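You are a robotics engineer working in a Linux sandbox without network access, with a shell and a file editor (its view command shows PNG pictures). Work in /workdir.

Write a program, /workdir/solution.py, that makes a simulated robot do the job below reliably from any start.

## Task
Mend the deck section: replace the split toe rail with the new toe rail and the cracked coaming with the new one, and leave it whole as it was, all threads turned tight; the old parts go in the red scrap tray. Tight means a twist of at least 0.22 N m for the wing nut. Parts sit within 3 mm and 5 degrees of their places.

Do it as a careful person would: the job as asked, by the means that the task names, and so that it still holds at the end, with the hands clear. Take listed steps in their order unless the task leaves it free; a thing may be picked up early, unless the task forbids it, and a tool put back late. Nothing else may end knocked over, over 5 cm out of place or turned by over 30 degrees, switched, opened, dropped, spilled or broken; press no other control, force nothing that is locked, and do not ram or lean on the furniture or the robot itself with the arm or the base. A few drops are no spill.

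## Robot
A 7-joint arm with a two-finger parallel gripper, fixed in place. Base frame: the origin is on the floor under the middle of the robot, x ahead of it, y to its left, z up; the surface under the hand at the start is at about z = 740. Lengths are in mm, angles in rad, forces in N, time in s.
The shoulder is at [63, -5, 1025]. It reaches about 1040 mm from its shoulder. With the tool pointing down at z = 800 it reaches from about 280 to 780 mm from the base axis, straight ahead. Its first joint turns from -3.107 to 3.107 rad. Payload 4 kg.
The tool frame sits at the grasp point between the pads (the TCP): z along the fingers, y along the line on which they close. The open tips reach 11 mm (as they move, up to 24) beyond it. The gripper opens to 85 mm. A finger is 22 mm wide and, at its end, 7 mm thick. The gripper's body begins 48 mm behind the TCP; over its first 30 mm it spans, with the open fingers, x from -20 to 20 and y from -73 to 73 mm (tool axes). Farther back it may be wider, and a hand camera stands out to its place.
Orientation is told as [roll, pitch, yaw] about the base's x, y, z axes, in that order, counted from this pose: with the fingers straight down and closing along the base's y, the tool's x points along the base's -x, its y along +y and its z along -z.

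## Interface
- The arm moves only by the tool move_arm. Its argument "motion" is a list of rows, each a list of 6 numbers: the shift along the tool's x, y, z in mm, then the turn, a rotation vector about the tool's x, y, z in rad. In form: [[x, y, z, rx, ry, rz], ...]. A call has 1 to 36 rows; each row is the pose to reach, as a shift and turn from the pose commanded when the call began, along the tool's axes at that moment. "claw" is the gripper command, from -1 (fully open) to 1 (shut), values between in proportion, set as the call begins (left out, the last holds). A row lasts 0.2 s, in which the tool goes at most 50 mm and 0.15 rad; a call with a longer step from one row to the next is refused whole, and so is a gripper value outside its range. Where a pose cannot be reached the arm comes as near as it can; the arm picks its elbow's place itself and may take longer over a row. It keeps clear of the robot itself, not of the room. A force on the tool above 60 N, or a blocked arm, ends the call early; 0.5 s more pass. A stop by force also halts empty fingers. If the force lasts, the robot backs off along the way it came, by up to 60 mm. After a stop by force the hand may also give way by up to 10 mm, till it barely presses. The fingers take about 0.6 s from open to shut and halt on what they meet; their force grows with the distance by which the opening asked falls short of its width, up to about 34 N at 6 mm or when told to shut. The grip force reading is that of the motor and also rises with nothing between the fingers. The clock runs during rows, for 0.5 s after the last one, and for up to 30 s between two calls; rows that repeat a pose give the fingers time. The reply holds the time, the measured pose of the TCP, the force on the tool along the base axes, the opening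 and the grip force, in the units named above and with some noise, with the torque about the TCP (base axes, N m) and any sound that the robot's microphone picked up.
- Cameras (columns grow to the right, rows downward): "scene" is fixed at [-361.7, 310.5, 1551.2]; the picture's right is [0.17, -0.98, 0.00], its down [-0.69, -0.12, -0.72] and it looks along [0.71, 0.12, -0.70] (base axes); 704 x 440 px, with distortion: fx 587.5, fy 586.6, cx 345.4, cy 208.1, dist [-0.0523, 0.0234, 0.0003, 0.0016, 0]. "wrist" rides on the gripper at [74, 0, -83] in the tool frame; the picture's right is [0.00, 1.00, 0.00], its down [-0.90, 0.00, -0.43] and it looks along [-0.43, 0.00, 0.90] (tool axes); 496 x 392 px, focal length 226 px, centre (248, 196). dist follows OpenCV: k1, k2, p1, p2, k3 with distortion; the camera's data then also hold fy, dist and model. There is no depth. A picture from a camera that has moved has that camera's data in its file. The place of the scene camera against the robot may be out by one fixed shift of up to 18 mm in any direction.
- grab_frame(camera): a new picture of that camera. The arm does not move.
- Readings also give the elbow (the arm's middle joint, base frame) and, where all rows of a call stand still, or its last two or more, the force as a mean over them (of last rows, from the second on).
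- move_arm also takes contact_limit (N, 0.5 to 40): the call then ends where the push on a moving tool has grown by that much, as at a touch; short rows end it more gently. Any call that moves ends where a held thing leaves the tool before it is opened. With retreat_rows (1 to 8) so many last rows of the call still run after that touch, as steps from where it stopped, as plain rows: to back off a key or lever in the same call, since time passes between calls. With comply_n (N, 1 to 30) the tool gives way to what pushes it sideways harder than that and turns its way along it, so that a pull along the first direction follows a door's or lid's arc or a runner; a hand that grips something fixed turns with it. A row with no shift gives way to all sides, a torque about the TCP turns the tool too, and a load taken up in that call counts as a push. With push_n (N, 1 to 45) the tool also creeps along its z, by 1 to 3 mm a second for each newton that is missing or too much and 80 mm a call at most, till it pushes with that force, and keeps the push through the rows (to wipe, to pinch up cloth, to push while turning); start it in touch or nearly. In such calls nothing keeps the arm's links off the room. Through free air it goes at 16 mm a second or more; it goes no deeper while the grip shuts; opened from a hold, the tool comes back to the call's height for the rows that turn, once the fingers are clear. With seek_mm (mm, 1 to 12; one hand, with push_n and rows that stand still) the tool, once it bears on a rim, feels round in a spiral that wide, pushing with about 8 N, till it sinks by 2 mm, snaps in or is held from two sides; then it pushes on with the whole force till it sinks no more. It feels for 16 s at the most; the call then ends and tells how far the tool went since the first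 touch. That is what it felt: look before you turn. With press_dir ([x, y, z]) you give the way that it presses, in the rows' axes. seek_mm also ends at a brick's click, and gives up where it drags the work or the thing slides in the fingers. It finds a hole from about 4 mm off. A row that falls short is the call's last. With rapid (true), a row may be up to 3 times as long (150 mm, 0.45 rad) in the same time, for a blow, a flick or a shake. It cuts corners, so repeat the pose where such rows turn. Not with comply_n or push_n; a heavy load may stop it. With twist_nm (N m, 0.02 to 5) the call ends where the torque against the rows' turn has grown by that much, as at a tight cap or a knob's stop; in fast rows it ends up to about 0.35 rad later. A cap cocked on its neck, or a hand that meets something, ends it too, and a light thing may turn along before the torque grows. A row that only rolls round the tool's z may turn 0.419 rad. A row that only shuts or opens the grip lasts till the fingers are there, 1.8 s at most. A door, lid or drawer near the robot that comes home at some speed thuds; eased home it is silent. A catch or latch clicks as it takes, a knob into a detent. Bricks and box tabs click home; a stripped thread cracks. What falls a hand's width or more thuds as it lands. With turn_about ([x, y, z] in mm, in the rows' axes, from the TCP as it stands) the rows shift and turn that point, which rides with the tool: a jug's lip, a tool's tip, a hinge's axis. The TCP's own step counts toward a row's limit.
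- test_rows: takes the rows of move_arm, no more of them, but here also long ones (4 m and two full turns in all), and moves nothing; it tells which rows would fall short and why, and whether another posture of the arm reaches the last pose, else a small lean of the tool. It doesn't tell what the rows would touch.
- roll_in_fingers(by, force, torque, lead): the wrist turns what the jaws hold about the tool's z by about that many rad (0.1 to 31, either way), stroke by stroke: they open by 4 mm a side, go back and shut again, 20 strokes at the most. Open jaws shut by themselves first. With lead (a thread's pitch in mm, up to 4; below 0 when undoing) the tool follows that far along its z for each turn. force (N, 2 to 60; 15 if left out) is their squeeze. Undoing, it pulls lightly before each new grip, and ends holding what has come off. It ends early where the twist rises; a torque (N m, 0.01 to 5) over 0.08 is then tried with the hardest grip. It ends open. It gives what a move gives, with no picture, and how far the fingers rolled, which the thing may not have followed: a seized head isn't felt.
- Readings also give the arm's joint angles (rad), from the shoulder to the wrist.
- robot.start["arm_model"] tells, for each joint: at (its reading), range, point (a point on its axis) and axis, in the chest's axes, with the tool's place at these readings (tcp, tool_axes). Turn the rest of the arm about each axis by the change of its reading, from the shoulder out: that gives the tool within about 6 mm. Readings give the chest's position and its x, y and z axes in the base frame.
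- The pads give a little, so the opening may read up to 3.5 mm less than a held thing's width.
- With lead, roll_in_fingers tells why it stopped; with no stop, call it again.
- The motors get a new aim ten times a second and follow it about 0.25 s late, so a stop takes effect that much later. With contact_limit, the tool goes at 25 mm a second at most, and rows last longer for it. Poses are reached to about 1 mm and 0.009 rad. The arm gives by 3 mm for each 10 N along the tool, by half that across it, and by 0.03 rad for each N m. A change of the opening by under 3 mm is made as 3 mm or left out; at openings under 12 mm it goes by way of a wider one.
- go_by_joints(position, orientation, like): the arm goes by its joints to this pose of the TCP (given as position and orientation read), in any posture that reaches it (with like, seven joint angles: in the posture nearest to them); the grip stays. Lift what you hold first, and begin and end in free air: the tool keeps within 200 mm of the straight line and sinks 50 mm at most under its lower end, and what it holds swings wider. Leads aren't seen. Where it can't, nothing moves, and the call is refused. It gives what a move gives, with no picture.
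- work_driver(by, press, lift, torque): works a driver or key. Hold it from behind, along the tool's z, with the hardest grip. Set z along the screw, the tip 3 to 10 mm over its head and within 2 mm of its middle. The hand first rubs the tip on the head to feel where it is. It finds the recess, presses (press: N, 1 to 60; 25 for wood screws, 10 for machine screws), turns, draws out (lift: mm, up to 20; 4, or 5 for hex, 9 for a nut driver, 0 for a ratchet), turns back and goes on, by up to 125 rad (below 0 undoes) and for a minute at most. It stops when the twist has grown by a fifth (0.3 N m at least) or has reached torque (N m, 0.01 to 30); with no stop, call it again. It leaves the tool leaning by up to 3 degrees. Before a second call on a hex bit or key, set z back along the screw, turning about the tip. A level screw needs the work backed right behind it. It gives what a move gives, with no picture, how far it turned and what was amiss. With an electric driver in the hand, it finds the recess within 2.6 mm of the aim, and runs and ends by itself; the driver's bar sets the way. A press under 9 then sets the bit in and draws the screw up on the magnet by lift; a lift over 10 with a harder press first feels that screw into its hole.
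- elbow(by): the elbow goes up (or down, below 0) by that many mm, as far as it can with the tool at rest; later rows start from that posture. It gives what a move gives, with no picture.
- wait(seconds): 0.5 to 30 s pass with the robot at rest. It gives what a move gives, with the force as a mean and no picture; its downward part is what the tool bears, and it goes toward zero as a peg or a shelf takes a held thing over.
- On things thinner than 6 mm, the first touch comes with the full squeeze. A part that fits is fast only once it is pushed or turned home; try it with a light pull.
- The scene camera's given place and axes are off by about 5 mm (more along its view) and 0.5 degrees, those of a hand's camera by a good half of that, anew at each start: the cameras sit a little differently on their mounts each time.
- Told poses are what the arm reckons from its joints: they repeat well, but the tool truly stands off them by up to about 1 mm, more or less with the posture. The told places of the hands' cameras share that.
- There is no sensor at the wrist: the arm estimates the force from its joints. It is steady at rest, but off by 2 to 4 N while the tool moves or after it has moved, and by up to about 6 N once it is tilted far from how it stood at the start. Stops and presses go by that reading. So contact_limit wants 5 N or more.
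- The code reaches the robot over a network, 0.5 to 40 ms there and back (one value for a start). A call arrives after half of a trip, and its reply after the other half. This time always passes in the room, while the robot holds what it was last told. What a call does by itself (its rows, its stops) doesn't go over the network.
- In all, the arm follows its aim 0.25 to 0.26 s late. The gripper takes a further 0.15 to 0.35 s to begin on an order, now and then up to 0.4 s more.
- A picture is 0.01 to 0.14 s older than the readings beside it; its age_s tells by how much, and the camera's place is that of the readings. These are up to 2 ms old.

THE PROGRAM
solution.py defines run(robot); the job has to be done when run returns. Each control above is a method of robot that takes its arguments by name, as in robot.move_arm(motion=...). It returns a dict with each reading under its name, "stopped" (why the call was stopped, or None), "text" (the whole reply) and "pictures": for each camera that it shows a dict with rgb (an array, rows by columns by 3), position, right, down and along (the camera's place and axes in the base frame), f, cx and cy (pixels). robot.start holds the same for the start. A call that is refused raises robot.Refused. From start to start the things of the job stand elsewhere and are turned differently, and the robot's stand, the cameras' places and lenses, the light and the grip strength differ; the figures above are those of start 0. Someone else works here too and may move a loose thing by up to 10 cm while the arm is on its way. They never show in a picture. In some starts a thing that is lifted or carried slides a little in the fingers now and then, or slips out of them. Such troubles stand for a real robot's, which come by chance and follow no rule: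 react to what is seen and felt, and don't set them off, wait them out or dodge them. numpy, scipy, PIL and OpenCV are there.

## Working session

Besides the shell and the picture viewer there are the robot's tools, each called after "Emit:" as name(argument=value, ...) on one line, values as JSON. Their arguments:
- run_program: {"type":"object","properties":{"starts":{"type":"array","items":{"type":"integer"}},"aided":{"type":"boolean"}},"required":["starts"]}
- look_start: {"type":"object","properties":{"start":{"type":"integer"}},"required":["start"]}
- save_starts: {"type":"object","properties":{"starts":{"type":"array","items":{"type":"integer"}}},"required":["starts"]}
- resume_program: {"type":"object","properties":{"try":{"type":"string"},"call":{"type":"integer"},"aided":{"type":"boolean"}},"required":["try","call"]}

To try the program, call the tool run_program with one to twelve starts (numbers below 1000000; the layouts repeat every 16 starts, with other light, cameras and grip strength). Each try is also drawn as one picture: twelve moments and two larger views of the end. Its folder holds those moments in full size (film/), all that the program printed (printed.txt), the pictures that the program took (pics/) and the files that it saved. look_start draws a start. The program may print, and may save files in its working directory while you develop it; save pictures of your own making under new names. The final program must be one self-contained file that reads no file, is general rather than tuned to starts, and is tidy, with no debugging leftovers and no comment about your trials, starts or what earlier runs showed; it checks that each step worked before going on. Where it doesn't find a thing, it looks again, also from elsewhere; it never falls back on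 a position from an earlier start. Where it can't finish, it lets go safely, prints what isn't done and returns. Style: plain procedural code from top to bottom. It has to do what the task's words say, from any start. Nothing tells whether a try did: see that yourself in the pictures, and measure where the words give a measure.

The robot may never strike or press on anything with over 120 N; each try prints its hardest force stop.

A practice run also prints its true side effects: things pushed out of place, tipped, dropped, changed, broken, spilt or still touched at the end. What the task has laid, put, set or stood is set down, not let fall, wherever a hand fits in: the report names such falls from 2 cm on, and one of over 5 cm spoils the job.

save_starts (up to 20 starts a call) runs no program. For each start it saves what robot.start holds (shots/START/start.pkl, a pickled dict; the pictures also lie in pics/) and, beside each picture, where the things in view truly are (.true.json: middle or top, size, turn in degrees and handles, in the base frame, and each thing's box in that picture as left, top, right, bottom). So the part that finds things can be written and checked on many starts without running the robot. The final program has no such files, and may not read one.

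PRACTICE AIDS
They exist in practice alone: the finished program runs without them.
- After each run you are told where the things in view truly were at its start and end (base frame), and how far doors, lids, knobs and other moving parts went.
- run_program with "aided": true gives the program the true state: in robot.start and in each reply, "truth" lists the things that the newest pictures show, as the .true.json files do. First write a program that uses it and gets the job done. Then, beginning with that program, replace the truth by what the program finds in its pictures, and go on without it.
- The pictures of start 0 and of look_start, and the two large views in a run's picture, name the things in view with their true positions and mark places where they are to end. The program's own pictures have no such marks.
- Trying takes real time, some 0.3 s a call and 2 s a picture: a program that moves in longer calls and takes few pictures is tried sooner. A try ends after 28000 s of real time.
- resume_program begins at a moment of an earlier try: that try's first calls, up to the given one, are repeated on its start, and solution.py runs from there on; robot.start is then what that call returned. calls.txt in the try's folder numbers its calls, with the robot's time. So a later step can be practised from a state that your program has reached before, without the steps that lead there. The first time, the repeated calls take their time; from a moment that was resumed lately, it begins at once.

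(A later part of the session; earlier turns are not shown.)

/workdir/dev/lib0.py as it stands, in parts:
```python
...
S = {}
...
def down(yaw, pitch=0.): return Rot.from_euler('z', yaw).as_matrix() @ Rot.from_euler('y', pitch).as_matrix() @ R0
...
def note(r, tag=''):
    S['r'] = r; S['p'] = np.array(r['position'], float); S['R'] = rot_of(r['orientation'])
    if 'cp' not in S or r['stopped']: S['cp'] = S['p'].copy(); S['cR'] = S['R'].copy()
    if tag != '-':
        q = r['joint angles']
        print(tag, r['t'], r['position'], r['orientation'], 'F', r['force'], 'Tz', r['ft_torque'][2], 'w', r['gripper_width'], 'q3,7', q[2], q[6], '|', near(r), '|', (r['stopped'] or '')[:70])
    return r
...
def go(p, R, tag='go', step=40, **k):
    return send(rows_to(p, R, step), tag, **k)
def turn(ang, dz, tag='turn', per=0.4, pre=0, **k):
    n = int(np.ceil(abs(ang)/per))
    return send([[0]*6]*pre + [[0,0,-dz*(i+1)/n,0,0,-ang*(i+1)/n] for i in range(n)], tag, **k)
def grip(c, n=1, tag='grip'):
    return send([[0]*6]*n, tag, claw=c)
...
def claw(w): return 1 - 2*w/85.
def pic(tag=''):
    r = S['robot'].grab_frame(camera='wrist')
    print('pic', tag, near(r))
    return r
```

```bash
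cd /workdir; D=$(ls -d runs/* | tail -1); echo $D; cut -c1-250 $D/printed.txt | grep -v '^$' | head -60; ls $D/pics/*png
```

```text
runs/005_start0
 132.5 [365.8, 295.4, 866.3] [0.0, 0.0, -0.784] F [-1.2, -0.2, 0.7] Tz -0.03 w 14.5 q3,7 -0.895 0.991 | wing nut [365.0, 295.0, 850.0] 112.0 0 | 
pic  wing nut [365.0, 295.0, 850.0] 112.0 0
go 133.6 [365.4, 294.9, 878.7] [0.0, 0.0, -0.784] F [0.5, -0.6, -1.3] Tz -0.16 w 14.5 q3,7 -0.913 1.009 | wing nut [365.0, 295.0, 862.0] 112.0 0 | 
pic  wing nut [365.0, 295.0, 862.0] 112.0 0
go 134.6 [364.9, 294.7, 929.7] [0.0, 0.0, -0.784] F [0.0, 0.6, -0.7] Tz 0.11 w 14.5 q3,7 -0.976 1.077 | wing nut [365.0, 295.0, 913.0] 112.0 0 | 
pic  wing nut [365.0, 295.0, 913.0] 112.0 0
go 136.0 [216.7, 287.5, 920.7] [0.0, -0.002, -0.784] F [-1.1, -0.7, -1.8] Tz -0.04 w 14.5 q3,7 -1.051 0.813 | wing nut [216.0, 287.0, 904.0] 112.0 0 | 
go 137.3 [216.1, 287.6, 776.4] [0.0, 0.0, -0.782] F [-4.0, -3.4, -1.1] Tz 0.0 w 13.9 q3,7 -0.658 0.419 | wing nut [216.0, 288.0, 758.0] 113.0 0 | 
go 139.0 [216.6, 288.1, 768.8] [-0.002, 0.0, -0.782] F [-2.5, -1.1, 0.6] Tz 0.02 w 13.9 q3,7 -0.63 0.396 | wing nut [216.0, 288.0, 751.0] 112.0 0 | stopped in row 6: the force on the tool changed by as much as was aske
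grip 140.1 [216.6, 288.1, 768.8] [-0.002, 0.0, -0.782] F [-2.5, -1.0, 0.3] Tz 0.01 w 35.2 q3,7 -0.63 0.396 | wing nut [216.0, 288.0, 751.0] 112.0 0 | 
pic  wing nut [216.0, 288.0, 751.0] 112.0 0
go 141.1 [216.2, 287.1, 810.4] [0.004, 0.0, -0.791] F [-2.4, -1.0, 1.6] Tz -0.16 w 35.2 q3,7 -0.768 0.511 | wing nut [216.0, 288.0, 751.0] 112.0 0 | 
pic  wing nut [216.0, 288.0, 751.0] 112.0 0
go 142.2 [216.8, 287.4, 766.6] [0.002, 0.0, -0.791] F [0.8, -1.0, -0.3] Tz -0.09 w 35.2 q3,7 -0.613 0.382 | wing nut [216.0, 288.0, 751.0] 112.0 0 | 
grip 143.5 [216.8, 287.3, 766.5] [0.002, 0.0, -0.791] F [0.6, -0.7, -0.3] Tz -0.03 w 14.8 q3,7 -0.613 0.382 | wing nut [216.0, 288.0, 751.0] 112.0 1 | 
pic  wing nut [216.0, 288.0, 751.0] 112.0 1
go 144.9 [216.4, 287.1, 920.7] [0.004, 0.0, -0.792] F [-1.8, -0.4, -1.3] Tz -0.07 w 14.8 q3,7 -1.052 0.808 | wing nut [216.0, 287.0, 905.0] 112.0 1 | 
go 146.4 [366.2, 292.9, 920.3] [0.002, 0.0, -0.792] F [0.1, -1.0, 0.6] Tz 0.12 w 14.8 q3,7 -0.963 1.061 | wing nut [365.0, 294.0, 904.0] 112.0 1 | 
go 147.4 [365.2, 293.6, 876.2] [0.002, 0.0, -0.791] F [-1.9, -1.4, -1.0] Tz 0.09 w 14.8 q3,7 -0.902 1.004 | wing nut [364.0, 294.0, 861.0] 112.0 1 | 
pic  wing nut [364.0, 294.0, 861.0] 112.0 1
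go 149.9 [366.3, 294.3, 863.9] [0.002, 0.0, -0.791] F [-0.1, -3.3, -1.5] Tz 0.02 w 14.8 q3,7 -0.881 0.988 | wing nut [366.0, 295.0, 848.0] 112.0 0 | stopped in row 10: the force on the tool changed by as much as was ask
pic  wing nut [366.0, 295.0, 848.0] 112.0 0
turn 153.1 [365.3, 295.2, 863.4] [-0.005, 0.002, 2.349] F [0.0, 2.2, -0.8] Tz 0.08 w 14.8 q3,7 0.565 -1.196 | wing nut [366.0, 295.0, 847.0] -67.0 0 | 
shut 158.6 [366.1, 294.8, 863.3] [0.004, 0.005, -0.788] F [1.4, 0.8, 0.1] Tz -0.01 w 14.8 q3,7 -1.258 0.731 | wing nut [366.0, 295.0, 847.0] -68.0 0 | 
turn 161.6 [365.5, 294.7, 863.0] [-0.007, 0.0, 2.353] F [-0.1, 1.1, 0.0] Tz 0.13 w 14.5 q3,7 0.572 -1.183 | wing nut [366.0, 295.0, 847.0] 113.0 0 | 
shut 166.8 [365.9, 294.8, 862.6] [0.004, 0.004, -0.792] F [1.3, -0.4, -0.4] Tz 0.0 w 14.8 q3,7 -1.29 0.702 | wing nut [366.0, 295.0, 847.0] 112.0 0 | 
turn 170.3 [365.6, 294.8, 862.3] [-0.005, -0.003, 2.353] F [-1.7, 1.8, 0.1] Tz -0.05 w 14.8 q3,7 0.599 -1.157 | wing nut [366.0, 295.0, 846.0] -67.0 0 | 
shut 176.0 [366.0, 294.9, 862.0] [0.002, 0.0, -0.785] F [1.4, 0.7, -0.3] Tz -0.03 w 14.8 q3,7 -1.264 0.721 | wing nut [366.0, 295.0, 846.0] -67.0 0 | 
turn 178.9 [365.9, 294.6, 861.7] [-0.005, -0.006, 2.346] F [-0.8, 1.2, -0.4] Tz -0.02 w 14.8 q3,7 0.562 -1.185 | wing nut [366.0, 295.0, 845.0] 112.0 0 | 
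shut 184.5 [366.0, 294.8, 862.1] [0.003, 0.003, -0.787] F [-2.0, 0.6, -0.8] Tz 0.01 w 14.5 q3,7 -1.243 0.737 | wing nut [366.0, 295.0, 845.0] 112.0 0 | 
turn 187.5 [365.9, 294.7, 861.7] [-0.003, -0.002, 2.349] F [0.2, 0.4, 0.0] Tz 0.03 w 14.5 q3,7 0.609 -1.155 | wing nut [366.0, 295.0, 845.0] -68.0 0 | 
shut 192.9 [366.6, 294.2, 860.7] [0.005, 0.004, -0.794] F [0.8, -0.8, 2.1] Tz -0.07 w 14.8 q3,7 -1.271 0.709 | wing nut [366.0, 295.0, 845.0] -68.0 0 | 
turn 196.8 [365.1, 295.2, 860.3] [-0.006, -0.004, 2.353] F [-1.4, 3.2, -0.8] Tz 0.01 w 14.8 q3,7 0.555 -1.185 | wing nut [366.0, 295.0, 844.0] 113.0 0 | 
shut 202.7 [366.4, 294.4, 860.7] [0.007, -0.002, -0.787] F [0.7, 1.7, 0.5] Tz 0.05 w 14.5 q3,7 -1.25 0.723 | wing nut [366.0, 295.0, 844.0] 113.0 0 | 
turn 205.7 [365.1, 295.2, 860.4] [-0.005, -0.002, 2.351] F [-0.9, 0.5, 2.6] Tz 0.07 w 14.5 q3,7 0.576 -1.175 | wing nut [366.0, 295.0, 844.0] -67.0 0 | 
shut 212.3 [365.8, 295.1, 859.9] [0.004, -0.002, -0.789] F [0.6, 1.1, -0.3] Tz 0.04 w 14.5 q3,7 -1.225 0.735 | wing nut [366.0, 295.0, 844.0] -67.0 0 | 
turn 215.4 [365.7, 294.7, 859.6] [-0.007, 0.002, 2.347] F [1.3, -0.6, 0.4] Tz 0.22 w 14.5 q3,7 0.539 -1.204 | wing nut [366.0, 295.0, 843.0] 113.0 0 | 
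shut 221.5 [366.3, 294.1, 859.2] [0.003, 0.005, -0.79] F [0.6, 2.7, -1.0] Tz 0.18 w 14.5 q3,7 -1.285 0.703 | wing nut [366.0, 295.0, 843.0] 113.0 0 | 
turn 224.5 [365.4, 295.3, 859.0] [-0.007, -0.003, 2.346] F [-1.6, 1.5, 3.8] Tz -0.07 w 14.5 q3,7 0.545 -1.196 | wing nut [366.0, 295.0, 842.0] -67.0 0 | 
shut 230.4 [366.2, 294.4, 858.7] [0.009, 0.002, -0.787] F [0.8, -0.7, 0.2] Tz 0.05 w 14.8 q3,7 -1.285 0.695 | wing nut [366.0, 295.0, 842.0] -67.0 0 | 
turn 233.5 [365.2, 295.1, 858.3] [-0.007, 0.0, 2.346] F [-0.2, 0.5, -0.6] Tz -0.04 w 14.5 q3,7 0.534 -1.206 | wing nut [366.0, 295.0, 842.0] 113.0 0 | 
shut 238.6 [366.4, 294.2, 857.9] [0.002, 0.0, -0.787] F [1.6, 0.1, -0.2] Tz -0.15 w 14.5 q3,7 -1.285 0.7 | wing nut [366.0, 295.0, 842.0] 113.0 0 | 
turn 241.8 [365.2, 294.0, 857.7] [-0.002, 0.001, -2.464] F [-0.2, -0.1, -1.3] Tz -0.08 w 14.5 q3,7 0.04 -0.059 | wing nut [366.0, 295.0, 841.0] 17.0 0 | stopped in row 7: the torque grew by the amount asked; the commanded p
pic  wing nut [366.0, 295.0, 841.0] 17.0 0
turn 242.6 [365.1, 294.1, 857.7] [-0.002, 0.002, -2.527] F [-1.2, -0.8, -1.7] Tz 0.08 w 14.5 q3,7 0.056 -0.11 | wing nut [366.0, 295.0, 841.0] 13.0 0 | 
turn 243.3 [365.1, 294.1, 857.7] [-0.002, 0.001, -2.581] F [-1.0, -0.4, 1.6] Tz -0.05 w 14.5 q3,7 0.07 -0.155 | wing nut [366.0, 295.0, 841.0] 10.0 0 | 
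turn 244.0 [365.1, 294.2, 857.7] [-0.002, 0.002, -2.644] F [-1.1, -1.5, 1.8] Tz -0.02 w 14.5 q3,7 0.087 -0.208 | wing nut [366.0, 295.0, 841.0] 6.0 0 | 
turn 244.8 [365.0, 294.2, 857.7] [-0.002, 0.002, -2.702] F [-2.3, -1.9, 0.1] Tz 0.11 w 14.5 q3,7 0.101 -0.255 | wing nut [366.0, 295.0, 841.0] 3.0 0 | 
turn 245.5 [365.0, 294.3, 857.7] [-0.002, 0.002, -2.763] F [-0.7, -2.3, 1.3] Tz 0.04 w 14.5 q3,7 0.117 -0.305 | wing nut [366.0, 295.0, 841.0] 0.0 0 | 
turn 246.2 [365.0, 294.3, 857.7] [-0.002, 0.002, -2.826] F [-1.1, -0.8, -0.3] Tz 0.04 w 14.5 q3,7 0.134 -0.358 | wing nut [366.0, 295.0, 841.0] -4.0 0 | 
turn 246.9 [365.0, 294.4, 857.7] [-0.001, 0.002, -2.883] F [-1.8, -1.5, 0.6] Tz 0.14 w 14.5 q3,7 0.15 -0.407 | wing nut [366.0, 295.0, 841.0] -7.0 0 | 
turn 247.7 [364.9, 294.5, 857.6] [-0.002, 0.002, -2.941] F [-1.4, -1.5, 0.7] Tz 0.01 w 14.5 q3,7 0.164 -0.456 | wing nut [366.0, 295.0, 841.0] -11.0 0 | 
turn 248.4 [364.9, 294.5, 857.6] [-0.002, 0.002, -3.002] F [-2.5, 1.6, -2.2] Tz 0.12 w 14.5 q3,7 0.18 -0.504 | wing nut [366.0, 295.0, 841.0] -14.0 0 | 
turn 249.1 [365.0, 294.8, 857.7] [-0.004, 0.002, -3.059] F [-0.5, 2.5, -0.9] Tz 0.05 w 14.5 q3,7 0.195 -0.553 | wing nut [366.0, 295.0, 841.0] -17.0 0 | 
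turn 249.8 [365.0, 294.8, 857.7] [-0.003, 0.002, -3.124] F [-1.3, 3.8, -1.2] Tz -0.05 w 14.5 q3,7 0.213 -0.606 | wing nut [366.0, 295.0, 841.0] -21.0 0 | 
turn 250.6 [365.0, 294.9, 857.7] [-0.003, 0.002, 3.102] F [1.1, 2.2, -0.5] Tz 0.03 w 14.5 q3,7 0.227 -0.653 | wing nut [366.0, 295.0, 841.0] -24.0 0 | 
turn 251.3 [365.0, 294.9, 857.7] [-0.003, 0.002, 3.039] F [0.1, 1.3, -0.8] Tz 0.22 w 14.5 q3,7 0.243 -0.703 | wing nut [366.0, 295.0, 841.0] -28.0 0 | 
turn 252.0 [365.0, 295.0, 857.7] [-0.005, 0.002, 2.979] F [1.0, 1.8, 0.4] Tz 0.21 w 14.5 q3,7 0.26 -0.754 | wing nut [366.0, 295.0, 841.0] -31.0 0 | 
turn 252.7 [365.0, 295.0, 857.7] [-0.005, 0.002, 2.92] F [-1.3, 2.0, -0.1] Tz 0.04 w 14.5 q3,7 0.274 -0.801 | wing nut [366.0, 295.0, 841.0] -35.0 0 | 
turn 253.4 [365.0, 295.1, 857.7] [-0.005, 0.002, 2.864] F [-0.8, 1.6, -0.1] Tz 0.02 w 14.5 q3,7 0.29 -0.848 | wing nut [366.0, 295.0, 841.0] -38.0 0 | 
runs/005_start0/pics/105_wrist.png
runs/005_start0/pics/107_wrist.png
runs/005_start0/pics/110_wrist.png
runs/005_start0/pics/115_wrist.png
runs/005_start0/pics/117_wrist.png
runs/005_start0/pics/121_wrist.png
runs/005_start0/pics/125_wrist.png
runs/005_start0/pics/128_wrist.png
runs/005_start0/pics/178_wrist.png
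runs/005_start0/pics/205_wrist.png
```

```bash
cd /workdir; tail -3 runs/005_start0/calls.txt; cat dev/lib0.py > solution.py; cat >> solution.py <<'EOF'
def run(robot):
    S['robot'] = robot
    note(robot.start)
    grip(claw(50), tag='-')
    turn(np.pi, 0, tag='-')
    grip(1, tag='shut')
    for k in range(3):
        for i in range(21):
            r = turn(-0.15, -0.02)
            if 'sound' in r['text'] or 'crack' in r['text']: print(r['text'])
        grip(claw(50), tag='-')
        turn(np.pi, 0, tag='-')
        grip(1, tag='shut')
    pic()
EOF
```

```text
169 259.2 s move_arm
170 260.0 s move_arm
171 260.0 s grab_frame
```

Emit:
resume_program(try="005_start0", call=170, aided=true)

```text
start 0: the program ran to its end; ended at 324 s after 76 calls; force stops 0; side effects: none; picture: runs/006_start0/film.png
truly, at the start (base frame, mm): new toe rail middle [205.0, 627.0, 759.0], turned 49.0 degrees; sheet track middle [295.0, 366.0, 825.0], turned -45.0 degrees; new coaming middle [156.0, 725.0, 782.0], turned 32.0 degrees; coaming cap middle [373.0, 443.0, 872.0], turned -45.0 degrees; wing nut middle [224.0, 436.0, 840.0], turned -45.0 degrees; wing nut middle [366.0, 295.0, 840.0], turned -45.0 degrees; wing nut middle [302.0, 514.0, 888.0], turned -45.0 degrees; wing nut middle [443.0, 373.0, 888.0], turned -45.0 degrees; split toe rail middle [295.0, 366.0, 801.0], turned -45.0 degrees; cracked coaming middle [373.0, 443.0, 824.0], turned -45.0 degrees; red scrap tray top [583.0, 209.0, 744.0], turned -45.0 degrees; red scrap tray middle [583.0, 209.0, 757.0], turned -45.0 degrees
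truly, at the end (base frame, mm): new toe rail middle [205.0, 627.0, 759.0], turned 49.0 degrees; sheet track middle [295.0, 366.0, 825.0], turned -45.0 degrees; new coaming middle [156.0, 725.0, 782.0], turned 32.0 degrees; coaming cap middle [373.0, 443.0, 872.0], turned -45.0 degrees; wing nut middle [224.0, 436.0, 840.0], turned -45.0 degrees; wing nut middle [223.0, 324.0, 746.0], turned 171.0 degrees; wing nut middle [302.0, 514.0, 888.0], turned -45.0 degrees; wing nut middle [443.0, 373.0, 888.0], turned -45.0 degrees; split toe rail middle [295.0, 366.0, 801.0], turned -45.0 degrees; cracked coaming middle [373.0, 443.0, 824.0], turned -45.0 degrees; red scrap tray top [583.0, 209.0, 744.0], turned -45.0 degrees; red scrap tray middle [583.0, 209.0, 757.0], turned -45.0 degrees; leaflet middle [616.0, 660.0, 873.0], turned -34.0 degrees
8.0] -45.0 0 | 
turn 307.4 [363.7, 294.8, 868.8] [-0.012, -0.007, 0.86] F [-1.9, -0.7, -1.2] Tz 0.03 w 0.0 q3,7 -1.742 2.101 | wing nut [443.0, 373.0, 888.0] -45.0 0 | 
turn 308.2 [363.4, 295.2, 868.8] [-0.007, -0.01, 0.71] F [0.0, -2.2, -0.5] Tz -0.13 w 0.0 q3,7 -1.733 1.955 | wing nut [443.0, 373.0, 888.0] -45.0 0 | 
turn 308.9 [363.2, 294.6, 868.9] [-0.007, -0.011, 0.562] F [-2.0, -1.9, -1.6] Tz 0.02 w 0.0 q3,7 -1.71 1.813 | wing nut [443.0, 373.0, 888.0] -45.0 0 | 
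turn 309.6 [363.4, 294.8, 868.8] [-0.007, -0.012, 0.414] F [-0.2, -2.0, -1.0] Tz -0.04 w 0.0 q3,7 -1.696 1.67 | wing nut [443.0, 373.0, 888.0] -45.0 0 | 
turn 310.3 [363.5, 294.7, 868.9] [0.0, -0.014, 0.262] F [-0.6, -0.8, -0.2] Tz 0.05 w 0.0 q3,7 -1.677 1.529 | wing nut [443.0, 373.0, 888.0] -45.0 0 | 
turn 311.1 [363.3, 295.0, 868.8] [0.0, -0.014, 0.11] F [-0.8, -2.7, 0.4] Tz 0.06 w 0.0 q3,7 -1.665 1.382 | wing nut [443.0, 373.0, 888.0] -45.0 0 | 
turn 311.8 [363.7, 294.8, 868.8] [-0.002, -0.016, -0.04] F [-0.3, -2.7, 1.6] Tz 0.22 w 0.0 q3,7 -1.639 1.243 | wing nut [443.0, 373.0, 888.0] -45.0 0 | 
turn 312.5 [363.4, 295.8, 868.9] [0.005, -0.014, -0.187] F [-0.1, -1.9, -0.6] Tz 0.14 w 0.0 q3,7 -1.628 1.101 | wing nut [443.0, 373.0, 888.0] -45.0 0 | 
turn 313.2 [363.3, 295.7, 868.8] [0.003, -0.014, -0.338] F [0.4, -2.2, 1.8] Tz 0.05 w 0.0 q3,7 -1.602 0.962 | wing nut [443.0, 373.0, 888.0] -45.0 0 | 
turn 314.0 [363.4, 295.5, 868.9] [0.011, -0.01, -0.489] F [-0.1, -3.1, 0.7] Tz 0.0 w 0.0 q3,7 -1.592 0.819 | wing nut [443.0, 373.0, 888.0] -45.0 0 | 
turn 314.7 [363.2, 295.6, 868.8] [0.009, -0.011, -0.639] F [-0.2, -1.8, 0.3] Tz -0.05 w 0.0 q3,7 -1.564 0.682 | wing nut [443.0, 373.0, 888.0] -45.0 0 | 
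turn 315.4 [363.4, 295.5, 868.8] [0.009, -0.012, -0.787] F [-0.6, 0.1, -0.3] Tz -0.12 w 0.0 q3,7 -1.536 0.548 | wing nut [443.0, 373.0, 888.0] -45.0 0 | 
turn 316.1 [363.1, 295.7, 868.8] [0.012, -0.007, -0.939] F [-0.6, -0.8, 1.9] Tz 0.23 w 0.0 q3,7 -1.525 0.403 | wing nut [443.0, 373.0, 888.0] -45.0 0 | 
turn 316.9 [363.4, 295.6, 868.8] [0.012, -0.009, -1.089] F [-0.2, -1.7, 0.7] Tz 0.1 w 0.0 q3,7 -1.494 0.269 | wing nut [443.0, 373.0, 888.0] -45.0 0 | 
turn 317.6 [363.2, 294.7, 868.9] [0.014, -0.003, -1.238] F [-1.6, -3.2, -0.7] Tz 0.1 w 0.0 q3,7 -1.482 0.129 | wing nut [443.0, 373.0, 888.0] -45.0 0 | 
shut 324.2 [363.2, 295.4, 868.7] [-0.014, 0.005, 1.904] F [0.9, -1.0, 1.2] Tz -0.17 w 0.0 q3,7 -1.977 3.061 | wing nut [443.0, 373.0, 888.0] -45.0 0 | 
pic  wing nut [443.0, 373.0, 888.0] -45.0 0
```

```bash
cd /workdir; D=$(ls -d runs/* | tail -1); echo $D; cut -c1-250 $D/printed.txt | grep -v '^$' | head -54
```

```text
runs/006_start0
 253.8 [364.5, 295.6, 868.8] [-0.002, -0.009, -0.051] F [-1.7, -2.4, -0.3] Tz -0.05 w 0.0 q3,7 -1.641 1.241 | wing nut [443.0, 373.0, 888.0] -45.0 0 | 
shut 259.2 [363.2, 295.4, 868.7] [-0.012, 0.002, 1.929] F [-0.9, -0.6, 0.6] Tz 0.05 w 0.0 q3,7 -2.063 3.065 | wing nut [443.0, 373.0, 888.0] -45.0 0 | 
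turn 259.9 [363.0, 296.0, 868.9] [-0.014, 0.004, 1.779] F [-2.0, -2.4, -0.7] Tz 0.02 w 0.0 q3,7 -1.974 2.934 | wing nut [443.0, 373.0, 888.0] -45.0 0 | 
turn 260.6 [363.2, 294.7, 868.8] [-0.016, 0.003, 1.621] F [-1.2, -2.1, -0.5] Tz 0.03 w 0.0 q3,7 -1.881 2.805 | wing nut [443.0, 373.0, 888.0] -45.0 0 | 
turn 261.4 [363.4, 295.6, 868.8] [-0.016, -0.002, 1.476] F [0.6, -1.3, -0.9] Tz -0.12 w 0.0 q3,7 -1.819 2.683 | wing nut [443.0, 373.0, 888.0] -45.0 0 | 
turn 262.1 [363.5, 295.6, 868.8] [-0.014, -0.009, 1.319] F [-0.9, -3.5, 0.1] Tz -0.02 w 0.0 q3,7 -1.799 2.534 | wing nut [443.0, 373.0, 888.0] -45.0 0 | 
turn 262.8 [363.6, 295.9, 868.9] [-0.009, -0.007, 1.175] F [-0.4, -1.6, 1.3] Tz 0.06 w 0.0 q3,7 -1.789 2.398 | wing nut [443.0, 373.0, 888.0] -45.0 0 | 
turn 263.6 [363.3, 295.7, 868.8] [-0.009, -0.005, 1.023] F [0.8, -0.1, -0.3] Tz 0.04 w 0.0 q3,7 -1.766 2.255 | wing nut [443.0, 373.0, 888.0] -45.0 0 | 
turn 264.3 [363.5, 295.5, 868.8] [-0.009, -0.005, 0.875] F [0.5, -1.6, 1.1] Tz 0.22 w 0.0 q3,7 -1.758 2.108 | wing nut [443.0, 373.0, 888.0] -45.0 0 | 
turn 265.0 [363.5, 295.6, 868.8] [-0.009, -0.005, 0.728] F [1.3, -0.1, 2.3] Tz -0.05 w 0.0 q3,7 -1.735 1.97 | wing nut [443.0, 373.0, 888.0] -45.0 0 | 
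turn 265.7 [363.8, 294.9, 868.8] [-0.004, -0.01, 0.578] F [1.0, -2.2, 0.7] Tz 0.02 w 0.0 q3,7 -1.726 1.827 | wing nut [443.0, 373.0, 888.0] -45.0 0 | 
turn 266.4 [363.4, 295.4, 868.7] [-0.003, -0.011, 0.421] F [-0.2, -1.8, 1.0] Tz 0.18 w 0.0 q3,7 -1.702 1.679 | wing nut [443.0, 373.0, 888.0] -45.0 0 | 
turn 267.2 [363.3, 295.4, 868.8] [-0.002, -0.01, 0.277] F [0.9, -1.2, 1.1] Tz 0.05 w 0.0 q3,7 -1.693 1.539 | wing nut [443.0, 373.0, 888.0] -45.0 0 | 
turn 267.9 [363.2, 295.4, 868.8] [-0.004, -0.01, 0.124] F [0.9, -0.6, 0.2] Tz 0.06 w 0.0 q3,7 -1.667 1.398 | wing nut [443.0, 373.0, 888.0] -45.0 0 | 
turn 268.6 [363.3, 294.9, 868.7] [-0.002, -0.011, -0.024] F [1.8, -2.0, -2.8] Tz 0.0 w 0.0 q3,7 -1.655 1.255 | wing nut [443.0, 373.0, 888.0] -45.0 0 | 
turn 269.4 [363.4, 295.0, 868.7] [0.005, -0.011, -0.175] F [-0.3, -1.6, -0.8] Tz -0.17 w 0.0 q3,7 -1.634 1.117 | wing nut [443.0, 373.0, 888.0] -45.0 0 | 
turn 270.1 [363.1, 295.3, 868.8] [0.003, -0.011, -0.325] F [0.0, -0.5, 0.4] Tz 0.05 w 0.0 q3,7 -1.618 0.972 | wing nut [443.0, 373.0, 888.0] -45.0 0 | 
turn 270.8 [363.4, 295.0, 868.8] [0.003, -0.012, -0.473] F [-0.9, -1.1, -0.6] Tz 0.11 w 0.0 q3,7 -1.59 0.838 | wing nut [443.0, 373.0, 888.0] -45.0 0 | 
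turn 271.5 [363.3, 294.9, 868.8] [0.01, -0.005, -0.63] F [-1.4, -2.5, -1.0] Tz 0.14 w 0.0 q3,7 -1.58 0.689 | wing nut [443.0, 373.0, 888.0] -45.0 0 | 
turn 272.2 [363.3, 295.6, 868.7] [0.011, -0.007, -0.779] F [1.2, 0.5, -0.9] Tz -0.11 w 0.0 q3,7 -1.552 0.553 | wing nut [443.0, 373.0, 888.0] -45.0 0 | 
turn 273.0 [363.6, 295.2, 868.8] [0.009, -0.007, -0.921] F [-1.3, -1.0, -0.4] Tz 0.04 w 0.0 q3,7 -1.538 0.417 | wing nut [443.0, 373.0, 888.0] -45.0 0 | 
turn 273.7 [363.7, 295.1, 868.8] [0.009, -0.007, -1.075] F [0.8, -0.6, -1.0] Tz -0.05 w 0.0 q3,7 -1.508 0.281 | wing nut [443.0, 373.0, 888.0] -45.0 0 | 
turn 274.4 [363.5, 295.1, 868.7] [0.011, 0.0, -1.223] F [0.0, -3.0, -0.8] Tz 0.13 w 0.0 q3,7 -1.492 0.143 | wing nut [443.0, 373.0, 888.0] -45.0 0 | 
shut 280.8 [363.7, 295.2, 868.7] [-0.014, 0.0, 1.918] F [0.5, -0.5, -0.6] Tz 0.06 w 0.0 q3,7 -2.033 3.063 | wing nut [443.0, 373.0, 888.0] -45.0 0 | 
turn 281.6 [363.2, 295.3, 868.7] [-0.016, 0.002, 1.766] F [0.7, -1.4, 0.5] Tz -0.08 w 0.0 q3,7 -1.943 2.932 | wing nut [443.0, 373.0, 888.0] -45.0 0 | 
turn 282.5 [363.4, 295.2, 868.7] [-0.017, -0.005, 1.614] F [-2.0, -0.8, -0.8] Tz 0.17 w 0.0 q3,7 -1.854 2.808 | wing nut [443.0, 373.0, 888.0] -45.0 0 | 
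turn 283.2 [363.3, 295.5, 868.7] [-0.01, -0.002, 1.465] F [-0.5, -1.6, 0.7] Tz 0.02 w 0.0 q3,7 -1.784 2.688 | wing nut [443.0, 373.0, 888.0] -45.0 0 | 
turn 283.9 [363.1, 295.6, 868.7] [-0.011, 0.0, 1.316] F [0.0, -3.1, 2.3] Tz 0.03 w 0.0 q3,7 -1.763 2.548 | wing nut [443.0, 373.0, 888.0] -45.0 0 | 
turn 284.7 [363.3, 295.5, 869.0] [-0.011, -0.005, 1.166] F [0.1, -2.9, 0.5] Tz -0.03 w 0.0 q3,7 -1.756 2.4 | wing nut [443.0, 373.0, 888.0] -45.0 0 | 
turn 285.4 [363.4, 295.3, 868.7] [-0.012, -0.005, 1.016] F [-0.3, -1.4, -0.1] Tz 0.1 w 0.0 q3,7 -1.731 2.258 | wing nut [443.0, 373.0, 888.0] -45.0 0 | 
turn 286.1 [363.4, 295.1, 868.8] [-0.007, -0.01, 0.866] F [-1.6, -1.7, -1.1] Tz -0.02 w 0.0 q3,7 -1.723 2.115 | wing nut [443.0, 373.0, 888.0] -45.0 0 | 
turn 286.8 [363.2, 295.6, 868.7] [-0.01, -0.009, 0.718] F [-0.6, -0.8, -0.9] Tz 0.04 w 0.0 q3,7 -1.698 1.974 | wing nut [443.0, 373.0, 888.0] -45.0 0 | 
turn 287.6 [363.3, 295.7, 868.7] [-0.002, -0.014, 0.567] F [-1.7, -0.8, 0.9] Tz -0.14 w 0.0 q3,7 -1.691 1.829 | wing nut [443.0, 373.0, 888.0] -45.0 0 | 
turn 288.3 [363.1, 295.6, 868.7] [-0.003, -0.014, 0.417] F [-1.1, -1.2, 0.3] Tz -0.02 w 0.0 q3,7 -1.667 1.688 | wing nut [443.0, 373.0, 888.0] -45.0 0 | 
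turn 289.0 [363.4, 295.6, 868.8] [-0.004, -0.014, 0.269] F [-0.7, -1.1, -0.2] Tz 0.06 w 0.0 q3,7 -1.642 1.552 | wing nut [443.0, 373.0, 888.0] -45.0 0 | 
turn 289.7 [363.2, 295.8, 868.7] [-0.002, -0.014, 0.121] F [-0.7, -2.0, 0.6] Tz 0.03 w 0.0 q3,7 -1.63 1.408 | wing nut [443.0, 373.0, 888.0] -45.0 0 | 
turn 290.5 [363.1, 295.7, 868.8] [0.005, -0.012, -0.03] F [-2.6, -1.4, 0.0] Tz 0.14 w 0.0 q3,7 -1.609 1.271 | wing nut [443.0, 373.0, 888.0] -45.0 0 | 
turn 291.2 [363.2, 295.4, 868.7] [0.005, -0.012, -0.181] F [-1.5, -2.7, -0.6] Tz 0.15 w 0.0 q3,7 -1.597 1.124 | wing nut [443.0, 373.0, 888.0] -45.0 0 | 
turn 291.9 [363.1, 295.4, 868.7] [0.004, -0.014, -0.332] F [-0.4, -1.0, -1.7] Tz 0.07 w 0.0 q3,7 -1.569 0.988 | wing nut [443.0, 373.0, 888.0] -45.0 0 | 
turn 292.6 [363.4, 295.1, 868.8] [0.011, -0.011, -0.48] F [0.7, -4.8, 0.1] Tz -0.11 w 0.0 q3,7 -1.546 0.853 | wing nut [443.0, 373.0, 888.0] -45.0 0 | 
turn 293.4 [363.0, 295.4, 868.7] [0.01, -0.009, -0.633] F [0.1, -2.5, -1.2] Tz 0.12 w 0.0 q3,7 -1.531 0.705 | wing nut [443.0, 373.0, 888.0] -45.0 0 | 
turn 294.1 [363.3, 295.3, 868.7] [0.01, -0.011, -0.786] F [-0.1, 0.0, 0.0] Tz 0.04 w 0.0 q3,7 -1.501 0.569 | wing nut [443.0, 373.0, 888.0] -45.0 0 | 
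turn 294.8 [363.3, 295.4, 868.7] [0.011, -0.011, -0.936] F [-0.7, -1.4, -0.7] Tz 0.1 w 0.0 q3,7 -1.485 0.428 | wing nut [443.0, 373.0, 888.0] -45.0 0 | 
turn 295.5 [363.2, 295.5, 868.7] [0.014, -0.002, -1.08] F [0.5, -1.6, -0.3] Tz 0.09 w 0.0 q3,7 -1.461 0.298 | wing nut [443.0, 373.0, 888.0] -45.0 0 | 
turn 296.3 [363.4, 295.1, 868.8] [0.014, -0.003, -1.232] F [-1.2, -0.1, 0.0] Tz 0.05 w 0.0 q3,7 -1.443 0.159 | wing nut [443.0, 373.0, 888.0] -45.0 0 | 
shut 302.4 [363.3, 295.2, 868.9] [-0.011, 0.002, 1.908] F [0.4, 0.3, -1.2] Tz 0.04 w 0.0 q3,7 -2.005 3.06 | wing nut [443.0, 373.0, 888.0] -45.0 0 | 
turn 303.1 [363.0, 295.8, 868.7] [-0.014, 0.003, 1.759] F [-1.2, -0.8, -1.0] Tz 0.12 w 0.0 q3,7 -1.915 2.934 | wing nut [443.0, 373.0, 888.0] -45.0 0 | 
turn 303.8 [363.1, 294.5, 868.6] [-0.016, -0.003, 1.611] F [-0.4, -1.0, -1.0] Tz 0.02 w 0.0 q3,7 -1.826 2.815 | wing nut [443.0, 373.0, 888.0] -45.0 0 | 
turn 304.5 [363.0, 294.8, 868.6] [-0.016, -0.005, 1.461] F [-1.0, -1.1, -0.3] Tz 0.06 w 0.0 q3,7 -1.805 2.67 | wing nut [443.0, 373.0, 888.0] -45.0 0 | 
turn 305.3 [363.0, 295.0, 868.6] [-0.016, -0.005, 1.311] F [-1.3, 0.1, -0.1] Tz 0.01 w 0.0 q3,7 -1.796 2.522 | wing nut [443.0, 373.0, 888.0] -45.0 0 | 
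turn 306.0 [363.9, 295.3, 869.2] [-0.007, -0.007, 1.161] F [-0.2, -1.3, 0.4] Tz 0.17 w 0.0 q3,7 -1.778 2.391 | wing nut [443.0, 373.0, 888.0] -45.0 0 | 
turn 306.7 [363.4, 295.8, 868.8] [-0.011, -0.007, 1.012] F [-0.4, -0.5, -0.4] Tz 0.07 w 0.0 q3,7 -1.765 2.243 | wing nut [443.0, 373.0, 888.0] -45.0 0 | 
turn 307.4 [363.7, 294.8, 868.8] [-0.012, -0.007, 0.86] F [-1.9, -0.7, -1.2] Tz 0.03 w 0.0 q3,7 -1.742 2.101 | wing nut [443.0, 373.0, 888.0] -45.0 0 | 
turn 308.2 [363.4, 295.2, 868.8] [-0.007, -0.01, 0.71] F [0.0, -2.2, -0.5] Tz -0.13 w 0.0 q3,7 -1.733 1.955 | wing nut [443.0, 373.0, 888.0] -45.0 0 | 
```

```bash
cd /workdir; cat dev/lib0.py > solution.py; cat >> solution.py <<'EOF'
def run(robot):
    S['robot'] = robot
    note(robot.start)
    a = -np.pi/4
    u = np.array([np.cos(a), np.sin(a), 0]); v = np.array([-u[1], u[0], 0])
    c = v*467 - u*50
    n = c + u*100; n[2] = 830
    go(n + [0,0,150], down(a), claw=claw(50))
    go(n + [0,0,26], down(a))
    grip(1)
    for i in range(6): turn(0.1, 0, tag='undo')
    for i in range(26):
        r = turn(-0.07, 0)
        if 'sound' in r['text'] or 'crack' in r['text']: print(r['text'])
    grip(claw(50))
    go(n + [0,0,150], down(a))
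    n = n - u*200
    go(n + [0,0,150], down(a))
    go(n + [0,0,26], down(a))
    grip(1)
    turn(1.0, 0.2)
    for tw in [0.4, 0.4, 0.6, 0.6, 0.8, 0.8]:
        r = turn(-1.5, 0, twist_nm=tw, per=0.1, tag=f'tw{tw}')
        if 'sound' in r['text'] or 'crack' in r['text']: print(r['text'])
        grip(claw(30)); grip(1)
    pic()
EOF
```

```text
(no output)
```

Emit:
run_program(starts=[0], aided=true)

```text
start 0: the program ran to its end; ended at 62 s after 60 calls; force stops 0; side effects: edge nut is still touched; picture: runs/007_start0/film.png
truly, at the start (base frame, mm): new toe rail middle [205.0, 627.0, 759.0], turned 49.0 degrees; sheet track middle [295.0, 366.0, 825.0], turned -45.0 degrees; new coaming middle [156.0, 725.0, 782.0], turned 32.0 degrees; coaming cap middle [373.0, 443.0, 872.0], turned -45.0 degrees; wing nut middle [224.0, 436.0, 840.0], turned -45.0 degrees; wing nut middle [366.0, 295.0, 840.0], turned -45.0 degrees; wing nut middle [302.0, 514.0, 888.0], turned -45.0 degrees; wing nut middle [443.0, 373.0, 888.0], turned -45.0 degrees; split toe rail middle [295.0, 366.0, 801.0], turned -45.0 degrees; cracked coaming middle [373.0, 443.0, 824.0], turned -45.0 degrees; red scrap tray top [583.0, 209.0, 744.0], turned -45.0 degrees; red scrap tray middle [583.0, 209.0, 757.0], turned -45.0 degrees
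truly, at the end (base frame, mm): new toe rail middle [205.0, 627.0, 759.0], turned 49.0 degrees; sheet track middle [295.0, 366.0, 825.0], turned -45.0 degrees; new coaming middle [156.0, 725.0, 782.0], turned 32.0 degrees; coaming cap middle [373.0, 443.0, 872.0], turned -45.0 degrees; wing nut middle [224.0, 436.0, 840.0], turned -107.0 degrees; wing nut middle [366.0, 295.0, 840.0], turned -88.0 degrees; wing nut middle [302.0, 514.0, 888.0], turned -45.0 degrees; wing nut middle [443.0, 373.0, 888.0], turned -45.0 degrees; split toe rail middle [295.0, 366.0, 801.0], turned -45.0 degrees; cracked coaming middle [373.0, 443.0, 824.0], turned -45.0 degrees; red scrap tray top [583.0, 209.0, 744.0], turned -45.0 degrees; red scrap tray middle [583.0, 209.0, 757.0], turned -45.0 degrees; leaflet middle [616.0, 660.0, 873.0], turned -34.0 degrees
 by the amount asked; the commanded p
grip 45.8 [224.5, 436.3, 856.8] [0.002, 0.007, -1.505] F [-1.4, -1.4, 0.9] Tz 0.14 w 29.6 q3,7 -0.379 0.176 | wing nut [224.0, 436.0, 840.0] -64.0 0 | 
grip 46.9 [224.5, 436.3, 856.8] [0.002, 0.007, -1.505] F [-1.4, -1.2, 1.0] Tz 0.12 w 14.5 q3,7 -0.379 0.176 | wing nut [224.0, 436.0, 840.0] -64.0 0 | 
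tw0.6 49.4 [224.4, 436.2, 857.0] [0.0, 0.007, -2.03] F [-2.2, -1.5, 1.2] Tz 0.03 w 14.8 q3,7 -0.237 -0.257 | wing nut [224.0, 436.0, 840.0] -92.0 0 | stopped in row 6: the torque grew by the amount asked; the commanded p
grip 50.5 [224.4, 436.2, 857.0] [0.0, 0.007, -2.03] F [-2.2, -1.3, 1.0] Tz 0.02 w 29.6 q3,7 -0.237 -0.257 | wing nut [224.0, 436.0, 840.0] -92.0 0 | 
grip 51.8 [224.4, 436.2, 857.0] [0.0, 0.007, -2.028] F [-1.8, -1.0, 1.1] Tz 0.09 w 14.8 q3,7 -0.237 -0.255 | wing nut [224.0, 436.0, 840.0] -92.0 0 | 
tw0.6 52.8 [224.4, 436.2, 857.1] [0.0, 0.005, -2.126] F [-0.4, -1.5, -0.5] Tz -0.12 w 14.5 q3,7 -0.211 -0.335 | wing nut [224.0, 436.0, 840.0] -99.0 0 | stopped in row 3: the torque grew by the amount asked; the commanded p
grip 54.0 [224.4, 436.2, 857.1] [0.0, 0.005, -2.117] F [-0.6, -1.4, -0.4] Tz 0.0 w 30.4 q3,7 -0.213 -0.328 | wing nut [224.0, 436.0, 840.0] -99.0 0 | 
grip 55.1 [224.4, 436.2, 857.1] [0.0, 0.005, -2.117] F [-0.6, -1.2, -0.4] Tz -0.06 w 14.5 q3,7 -0.213 -0.328 | wing nut [224.0, 436.0, 840.0] -99.0 0 | 
tw0.8 56.1 [224.4, 436.2, 857.2] [0.0, 0.007, -2.206] F [-0.8, -1.9, 0.6] Tz -0.09 w 14.5 q3,7 -0.19 -0.401 | wing nut [224.0, 436.0, 840.0] -102.0 0 | stopped in row 3: the torque grew by the amount asked; the commanded p
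grip 57.2 [224.4, 436.2, 857.2] [0.0, 0.007, -2.206] F [-0.4, -2.0, 0.4] Tz -0.07 w 29.6 q3,7 -0.19 -0.401 | wing nut [224.0, 436.0, 840.0] -102.0 0 | 
grip 58.5 [224.4, 436.2, 857.2] [0.0, 0.007, -2.204] F [-0.3, -2.4, 0.9] Tz -0.09 w 14.5 q3,7 -0.19 -0.401 | wing nut [224.0, 436.0, 840.0] -102.0 0 | 
tw0.8 59.6 [224.3, 436.1, 857.4] [0.0, 0.005, -2.293] F [-0.5, -1.8, 2.2] Tz -0.06 w 14.5 q3,7 -0.168 -0.473 | wing nut [224.0, 436.0, 840.0] -107.0 0 | stopped in row 3: the torque grew by the amount asked; the commanded p
grip 60.7 [224.3, 436.1, 857.3] [-0.002, 0.005, -2.293] F [-0.7, -1.6, 1.7] Tz -0.07 w 29.6 q3,7 -0.168 -0.473 | wing nut [224.0, 436.0, 840.0] -107.0 0 | 
grip 61.8 [224.3, 436.1, 857.3] [-0.002, 0.005, -2.292] F [-0.9, -2.1, 3.1] Tz -0.11 w 14.5 q3,7 -0.168 -0.471 | wing nut [224.0, 436.0, 840.0] -107.0 0 | 
pic  wing nut [224.0, 436.0, 840.0] -107.0 0
```

```bash
cd /workdir; D=$(ls -d runs/* | tail -1); echo $D; cut -c1-200 $D/printed.txt | grep -v '^$' | head -42
```

```text
runs/007_start0
 0.0 [385.9, 250.4, 1117.9] [0.0, -0.002, -0.002] F [0.0, 0.0, 0.0] Tz 0.0 w 85.2 q3,7 -0.188 2.443 | wing nut [443.0, 373.0, 888.0] -45.0 0 | 
go 1.8 [365.0, 295.1, 979.5] [-0.002, 0.0, -0.786] F [-0.3, 0.9, -2.0] Tz 0.04 w 50.3 q3,7 -0.108 1.552 | wing nut [366.0, 295.0, 840.0] -45.0 0 | 
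go 3.1 [365.1, 294.4, 855.6] [-0.002, 0.002, -0.783] F [-0.3, -3.3, 1.3] Tz 0.05 w 50.3 q3,7 -0.082 1.539 | wing nut [366.0, 295.0, 840.0] -45.0 0 | 
grip 4.7 [365.6, 294.8, 856.0] [0.0, 0.002, -0.783] F [1.9, -0.7, 0.0] Tz 0.03 w 16.0 q3,7 -0.084 1.539 | wing nut [366.0, 295.0, 840.0] -45.0 0 | 
undo 5.4 [365.6, 294.8, 856.0] [0.002, 0.0, -0.688] F [0.4, -1.3, -0.5] Tz 0.08 w 16.0 q3,7 -0.112 1.616 | wing nut [366.0, 295.0, 840.0] -39.0 0 | 
undo 6.1 [365.6, 294.8, 856.1] [0.002, 0.0, -0.587] F [0.4, -1.9, -0.1] Tz 0.11 w 16.0 q3,7 -0.141 1.696 | wing nut [366.0, 295.0, 841.0] -34.0 0 | 
undo 6.8 [365.6, 294.8, 856.1] [0.002, 0.0, -0.485] F [-1.4, -0.8, -0.1] Tz 0.04 w 16.0 q3,7 -0.173 1.777 | wing nut [366.0, 295.0, 841.0] -28.0 0 | 
undo 7.6 [365.5, 294.7, 856.1] [0.002, 0.0, -0.382] F [-3.6, -2.3, 0.9] Tz -0.07 w 16.0 q3,7 -0.202 1.859 | wing nut [366.0, 295.0, 841.0] -22.0 0 | 
undo 8.3 [365.5, 294.7, 856.1] [0.002, 0.0, -0.286] F [-2.6, -1.8, 0.9] Tz 0.15 w 16.0 q3,7 -0.232 1.936 | wing nut [366.0, 295.0, 841.0] -16.0 0 | 
undo 9.0 [365.5, 294.7, 856.1] [0.002, 0.0, -0.183] F [-2.4, -0.7, -0.8] Tz 0.05 w 16.0 q3,7 -0.262 2.018 | wing nut [366.0, 295.0, 841.0] -11.0 0 | 
turn 9.8 [365.5, 294.7, 856.1] [0.002, 0.0, -0.25] F [-2.6, -0.1, -0.7] Tz 0.07 w 16.0 q3,7 -0.246 1.962 | wing nut [366.0, 295.0, 841.0] -14.0 0 | 
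turn 10.5 [365.5, 294.7, 856.1] [0.002, 0.0, -0.325] F [-1.5, -0.2, -1.1] Tz -0.07 w 16.0 q3,7 -0.227 1.901 | wing nut [366.0, 295.0, 841.0] -19.0 0 | 
turn 11.2 [365.5, 294.7, 856.1] [0.002, 0.0, -0.393] F [-0.6, -0.1, -0.6] Tz 0.13 w 16.0 q3,7 -0.209 1.843 | wing nut [366.0, 295.0, 841.0] -23.0 0 | 
turn 11.9 [365.6, 294.8, 856.1] [0.002, 0.002, -0.464] F [-1.8, -0.7, 0.7] Tz 0.2 w 16.0 q3,7 -0.164 1.805 | wing nut [366.0, 295.0, 841.0] -27.0 0 | 
turn 12.7 [365.6, 294.8, 856.1] [0.002, 0.002, -0.531] F [0.2, -2.6, 1.5] Tz 0.01 w 16.0 q3,7 -0.148 1.749 | wing nut [366.0, 295.0, 841.0] -30.0 0 | 
turn 13.4 [365.6, 294.8, 856.1] [0.002, 0.001, -0.602] F [0.5, -1.0, 0.7] Tz 0.12 w 16.0 q3,7 -0.131 1.689 | wing nut [366.0, 295.0, 841.0] -35.0 0 | 
turn 14.1 [365.6, 294.8, 856.1] [0.002, 0.002, -0.672] F [0.3, -1.4, -1.3] Tz 0.02 w 16.0 q3,7 -0.113 1.632 | wing nut [366.0, 295.0, 840.0] -39.0 0 | 
turn 14.8 [365.6, 294.8, 856.1] [0.002, 0.002, -0.743] F [-1.4, -0.4, -1.5] Tz 0.11 w 16.0 q3,7 -0.096 1.573 | wing nut [366.0, 295.0, 840.0] -43.0 0 | 
turn 15.6 [365.6, 294.8, 856.0] [0.002, 0.002, -0.81] F [-1.8, -0.7, -2.2] Tz 0.31 w 16.0 q3,7 -0.079 1.515 | wing nut [366.0, 295.0, 840.0] -47.0 0 | 
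turn 16.3 [365.6, 294.9, 856.0] [0.002, 0.002, -0.878] F [-2.0, 1.0, -2.2] Tz 0.12 w 16.0 q3,7 -0.063 1.459 | wing nut [366.0, 295.0, 840.0] -50.0 0 | 
turn 17.0 [365.7, 295.1, 855.9] [0.002, 0.002, -0.951] F [-1.9, 0.5, 0.0] Tz 0.08 w 16.0 q3,7 -0.044 1.398 | wing nut [366.0, 295.0, 840.0] -53.0 0 | 
turn 17.7 [365.7, 295.1, 856.2] [0.0, 0.002, -1.021] F [-1.9, -2.2, 0.4] Tz 0.03 w 16.0 q3,7 -0.028 1.34 | wing nut [366.0, 295.0, 840.0] -53.0 0 | 
turn 18.4 [365.6, 295.2, 856.4] [0.003, 0.002, -1.098] F [0.0, -3.3, 0.1] Tz 0.02 w 15.6 q3,7 -0.007 1.276 | wing nut [366.0, 295.0, 840.0] -53.0 0 | 
turn 19.2 [365.6, 295.2, 856.7] [0.003, 0.002, -1.161] F [-1.4, -1.7, 2.8] Tz 0.0 w 15.1 q3,7 0.007 1.222 | wing nut [366.0, 295.0, 840.0] -53.0 0 | 
turn 19.9 [365.7, 295.4, 856.9] [-0.002, 0.003, -1.236] F [-2.4, -1.4, 2.5] Tz -0.13 w 14.8 q3,7 0.024 1.166 | wing nut [366.0, 295.0, 840.0] -53.0 0 | 
turn 20.6 [365.7, 295.3, 857.0] [0.002, -0.002, -1.3] F [0.2, -1.1, 1.9] Tz 0.08 w 14.5 q3,7 0.045 1.103 | wing nut [366.0, 295.0, 840.0] -53.0 0 | 
turn 21.4 [365.8, 295.4, 857.1] [0.0, 0.0, -1.372] F [0.9, -0.6, 2.7] Tz 0.01 w 14.5 q3,7 0.061 1.047 | wing nut [366.0, 295.0, 840.0] -56.0 0 | 
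turn 22.1 [365.7, 295.3, 857.1] [0.003, 0.0, -1.438] F [1.9, -1.1, 1.0] Tz 0.1 w 14.5 q3,7 0.079 0.988 | wing nut [366.0, 295.0, 840.0] -59.0 0 | 
turn 22.8 [365.8, 295.3, 857.1] [0.002, -0.002, -1.508] F [1.6, 0.2, 3.1] Tz 0.24 w 14.5 q3,7 0.096 0.929 | wing nut [366.0, 295.0, 840.0] -63.0 0 | 
turn 23.5 [365.8, 295.3, 857.1] [0.002, -0.002, -1.574] F [0.8, -0.8, 1.5] Tz 0.33 w 14.8 q3,7 0.14 0.89 | wing nut [366.0, 295.0, 840.0] -66.0 0 | 
turn 24.2 [365.7, 295.2, 857.1] [0.005, 0.0, -1.642] F [0.7, -1.1, 1.0] Tz 0.32 w 14.8 q3,7 0.157 0.831 | wing nut [366.0, 295.0, 840.0] -70.0 0 | 
turn 25.0 [365.8, 295.3, 857.1] [0.005, -0.002, -1.712] F [1.1, -3.4, 1.3] Tz 0.43 w 14.8 q3,7 0.175 0.771 | wing nut [366.0, 295.0, 840.0] -74.0 0 | 
turn 25.8 [365.8, 295.3, 857.2] [0.005, -0.002, -1.78] F [1.0, -2.8, 0.5] Tz 0.38 w 14.8 q3,7 0.19 0.716 | wing nut [366.0, 295.0, 840.0] -77.0 0 | 
turn 26.5 [365.9, 295.3, 857.2] [0.003, -0.003, -1.845] F [-0.4, -2.0, 1.1] Tz 0.42 w 14.8 q3,7 0.208 0.661 | wing nut [366.0, 295.0, 840.0] -81.0 0 | 
turn 27.2 [365.8, 295.2, 857.2] [0.007, -0.002, -1.917] F [1.3, -1.6, 2.6] Tz 0.54 w 14.8 q3,7 0.225 0.6 | wing nut [366.0, 295.0, 840.0] -84.0 0 | 
turn 28.0 [365.8, 295.2, 857.2] [0.005, 0.0, -1.983] F [1.6, -1.4, 3.4] Tz 0.64 w 14.8 q3,7 0.241 0.546 | wing nut [366.0, 295.0, 840.0] -88.0 0 | 
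grip 29.7 [365.8, 295.2, 857.1] [0.005, 0.0, -1.985] F [-2.6, 0.5, 1.0] Tz 0.13 w 50.0 q3,7 0.243 0.543 | wing nut [366.0, 295.0, 840.0] -88.0 0 | 
go 32.0 [365.5, 294.4, 980.8] [0.0, 0.005, -0.782] F [-1.0, -1.0, -0.8] Tz 0.04 w 50.0 q3,7 -0.068 1.576 | wing nut [366.0, 295.0, 840.0] -88.0 0 | 
go 33.8 [223.5, 435.7, 980.0] [-0.002, 0.002, -0.785] F [-0.6, -0.6, -0.4] Tz 0.16 w 50.0 q3,7 -0.127 1.098 | wing nut [224.0, 436.0, 840.0] -45.0 0 | 
go 35.1 [223.5, 436.4, 855.8] [-0.002, 0.005, -0.786] F [-1.0, 0.1, 0.4] Tz 0.1 w 50.0 q3,7 -0.098 1.089 | wing nut [224.0, 436.0, 840.0] -45.0 0 | 
grip 36.4 [224.3, 436.7, 856.2] [-0.002, 0.005, -0.786] F [1.5, 1.3, -0.3] Tz 0.09 w 16.0 q3,7 -0.099 1.089 | wing nut [224.0, 436.0, 840.0] -45.0 0 | 
turn 37.6 [224.0, 436.3, 856.5] [0.004, 0.0, 0.217] F [-3.0, -0.6, 0.3] Tz 0.09 w 16.0 q3,7 -0.829 1.588 | wing nut [224.0, 436.0, 841.0] 12.0 0 | 
```

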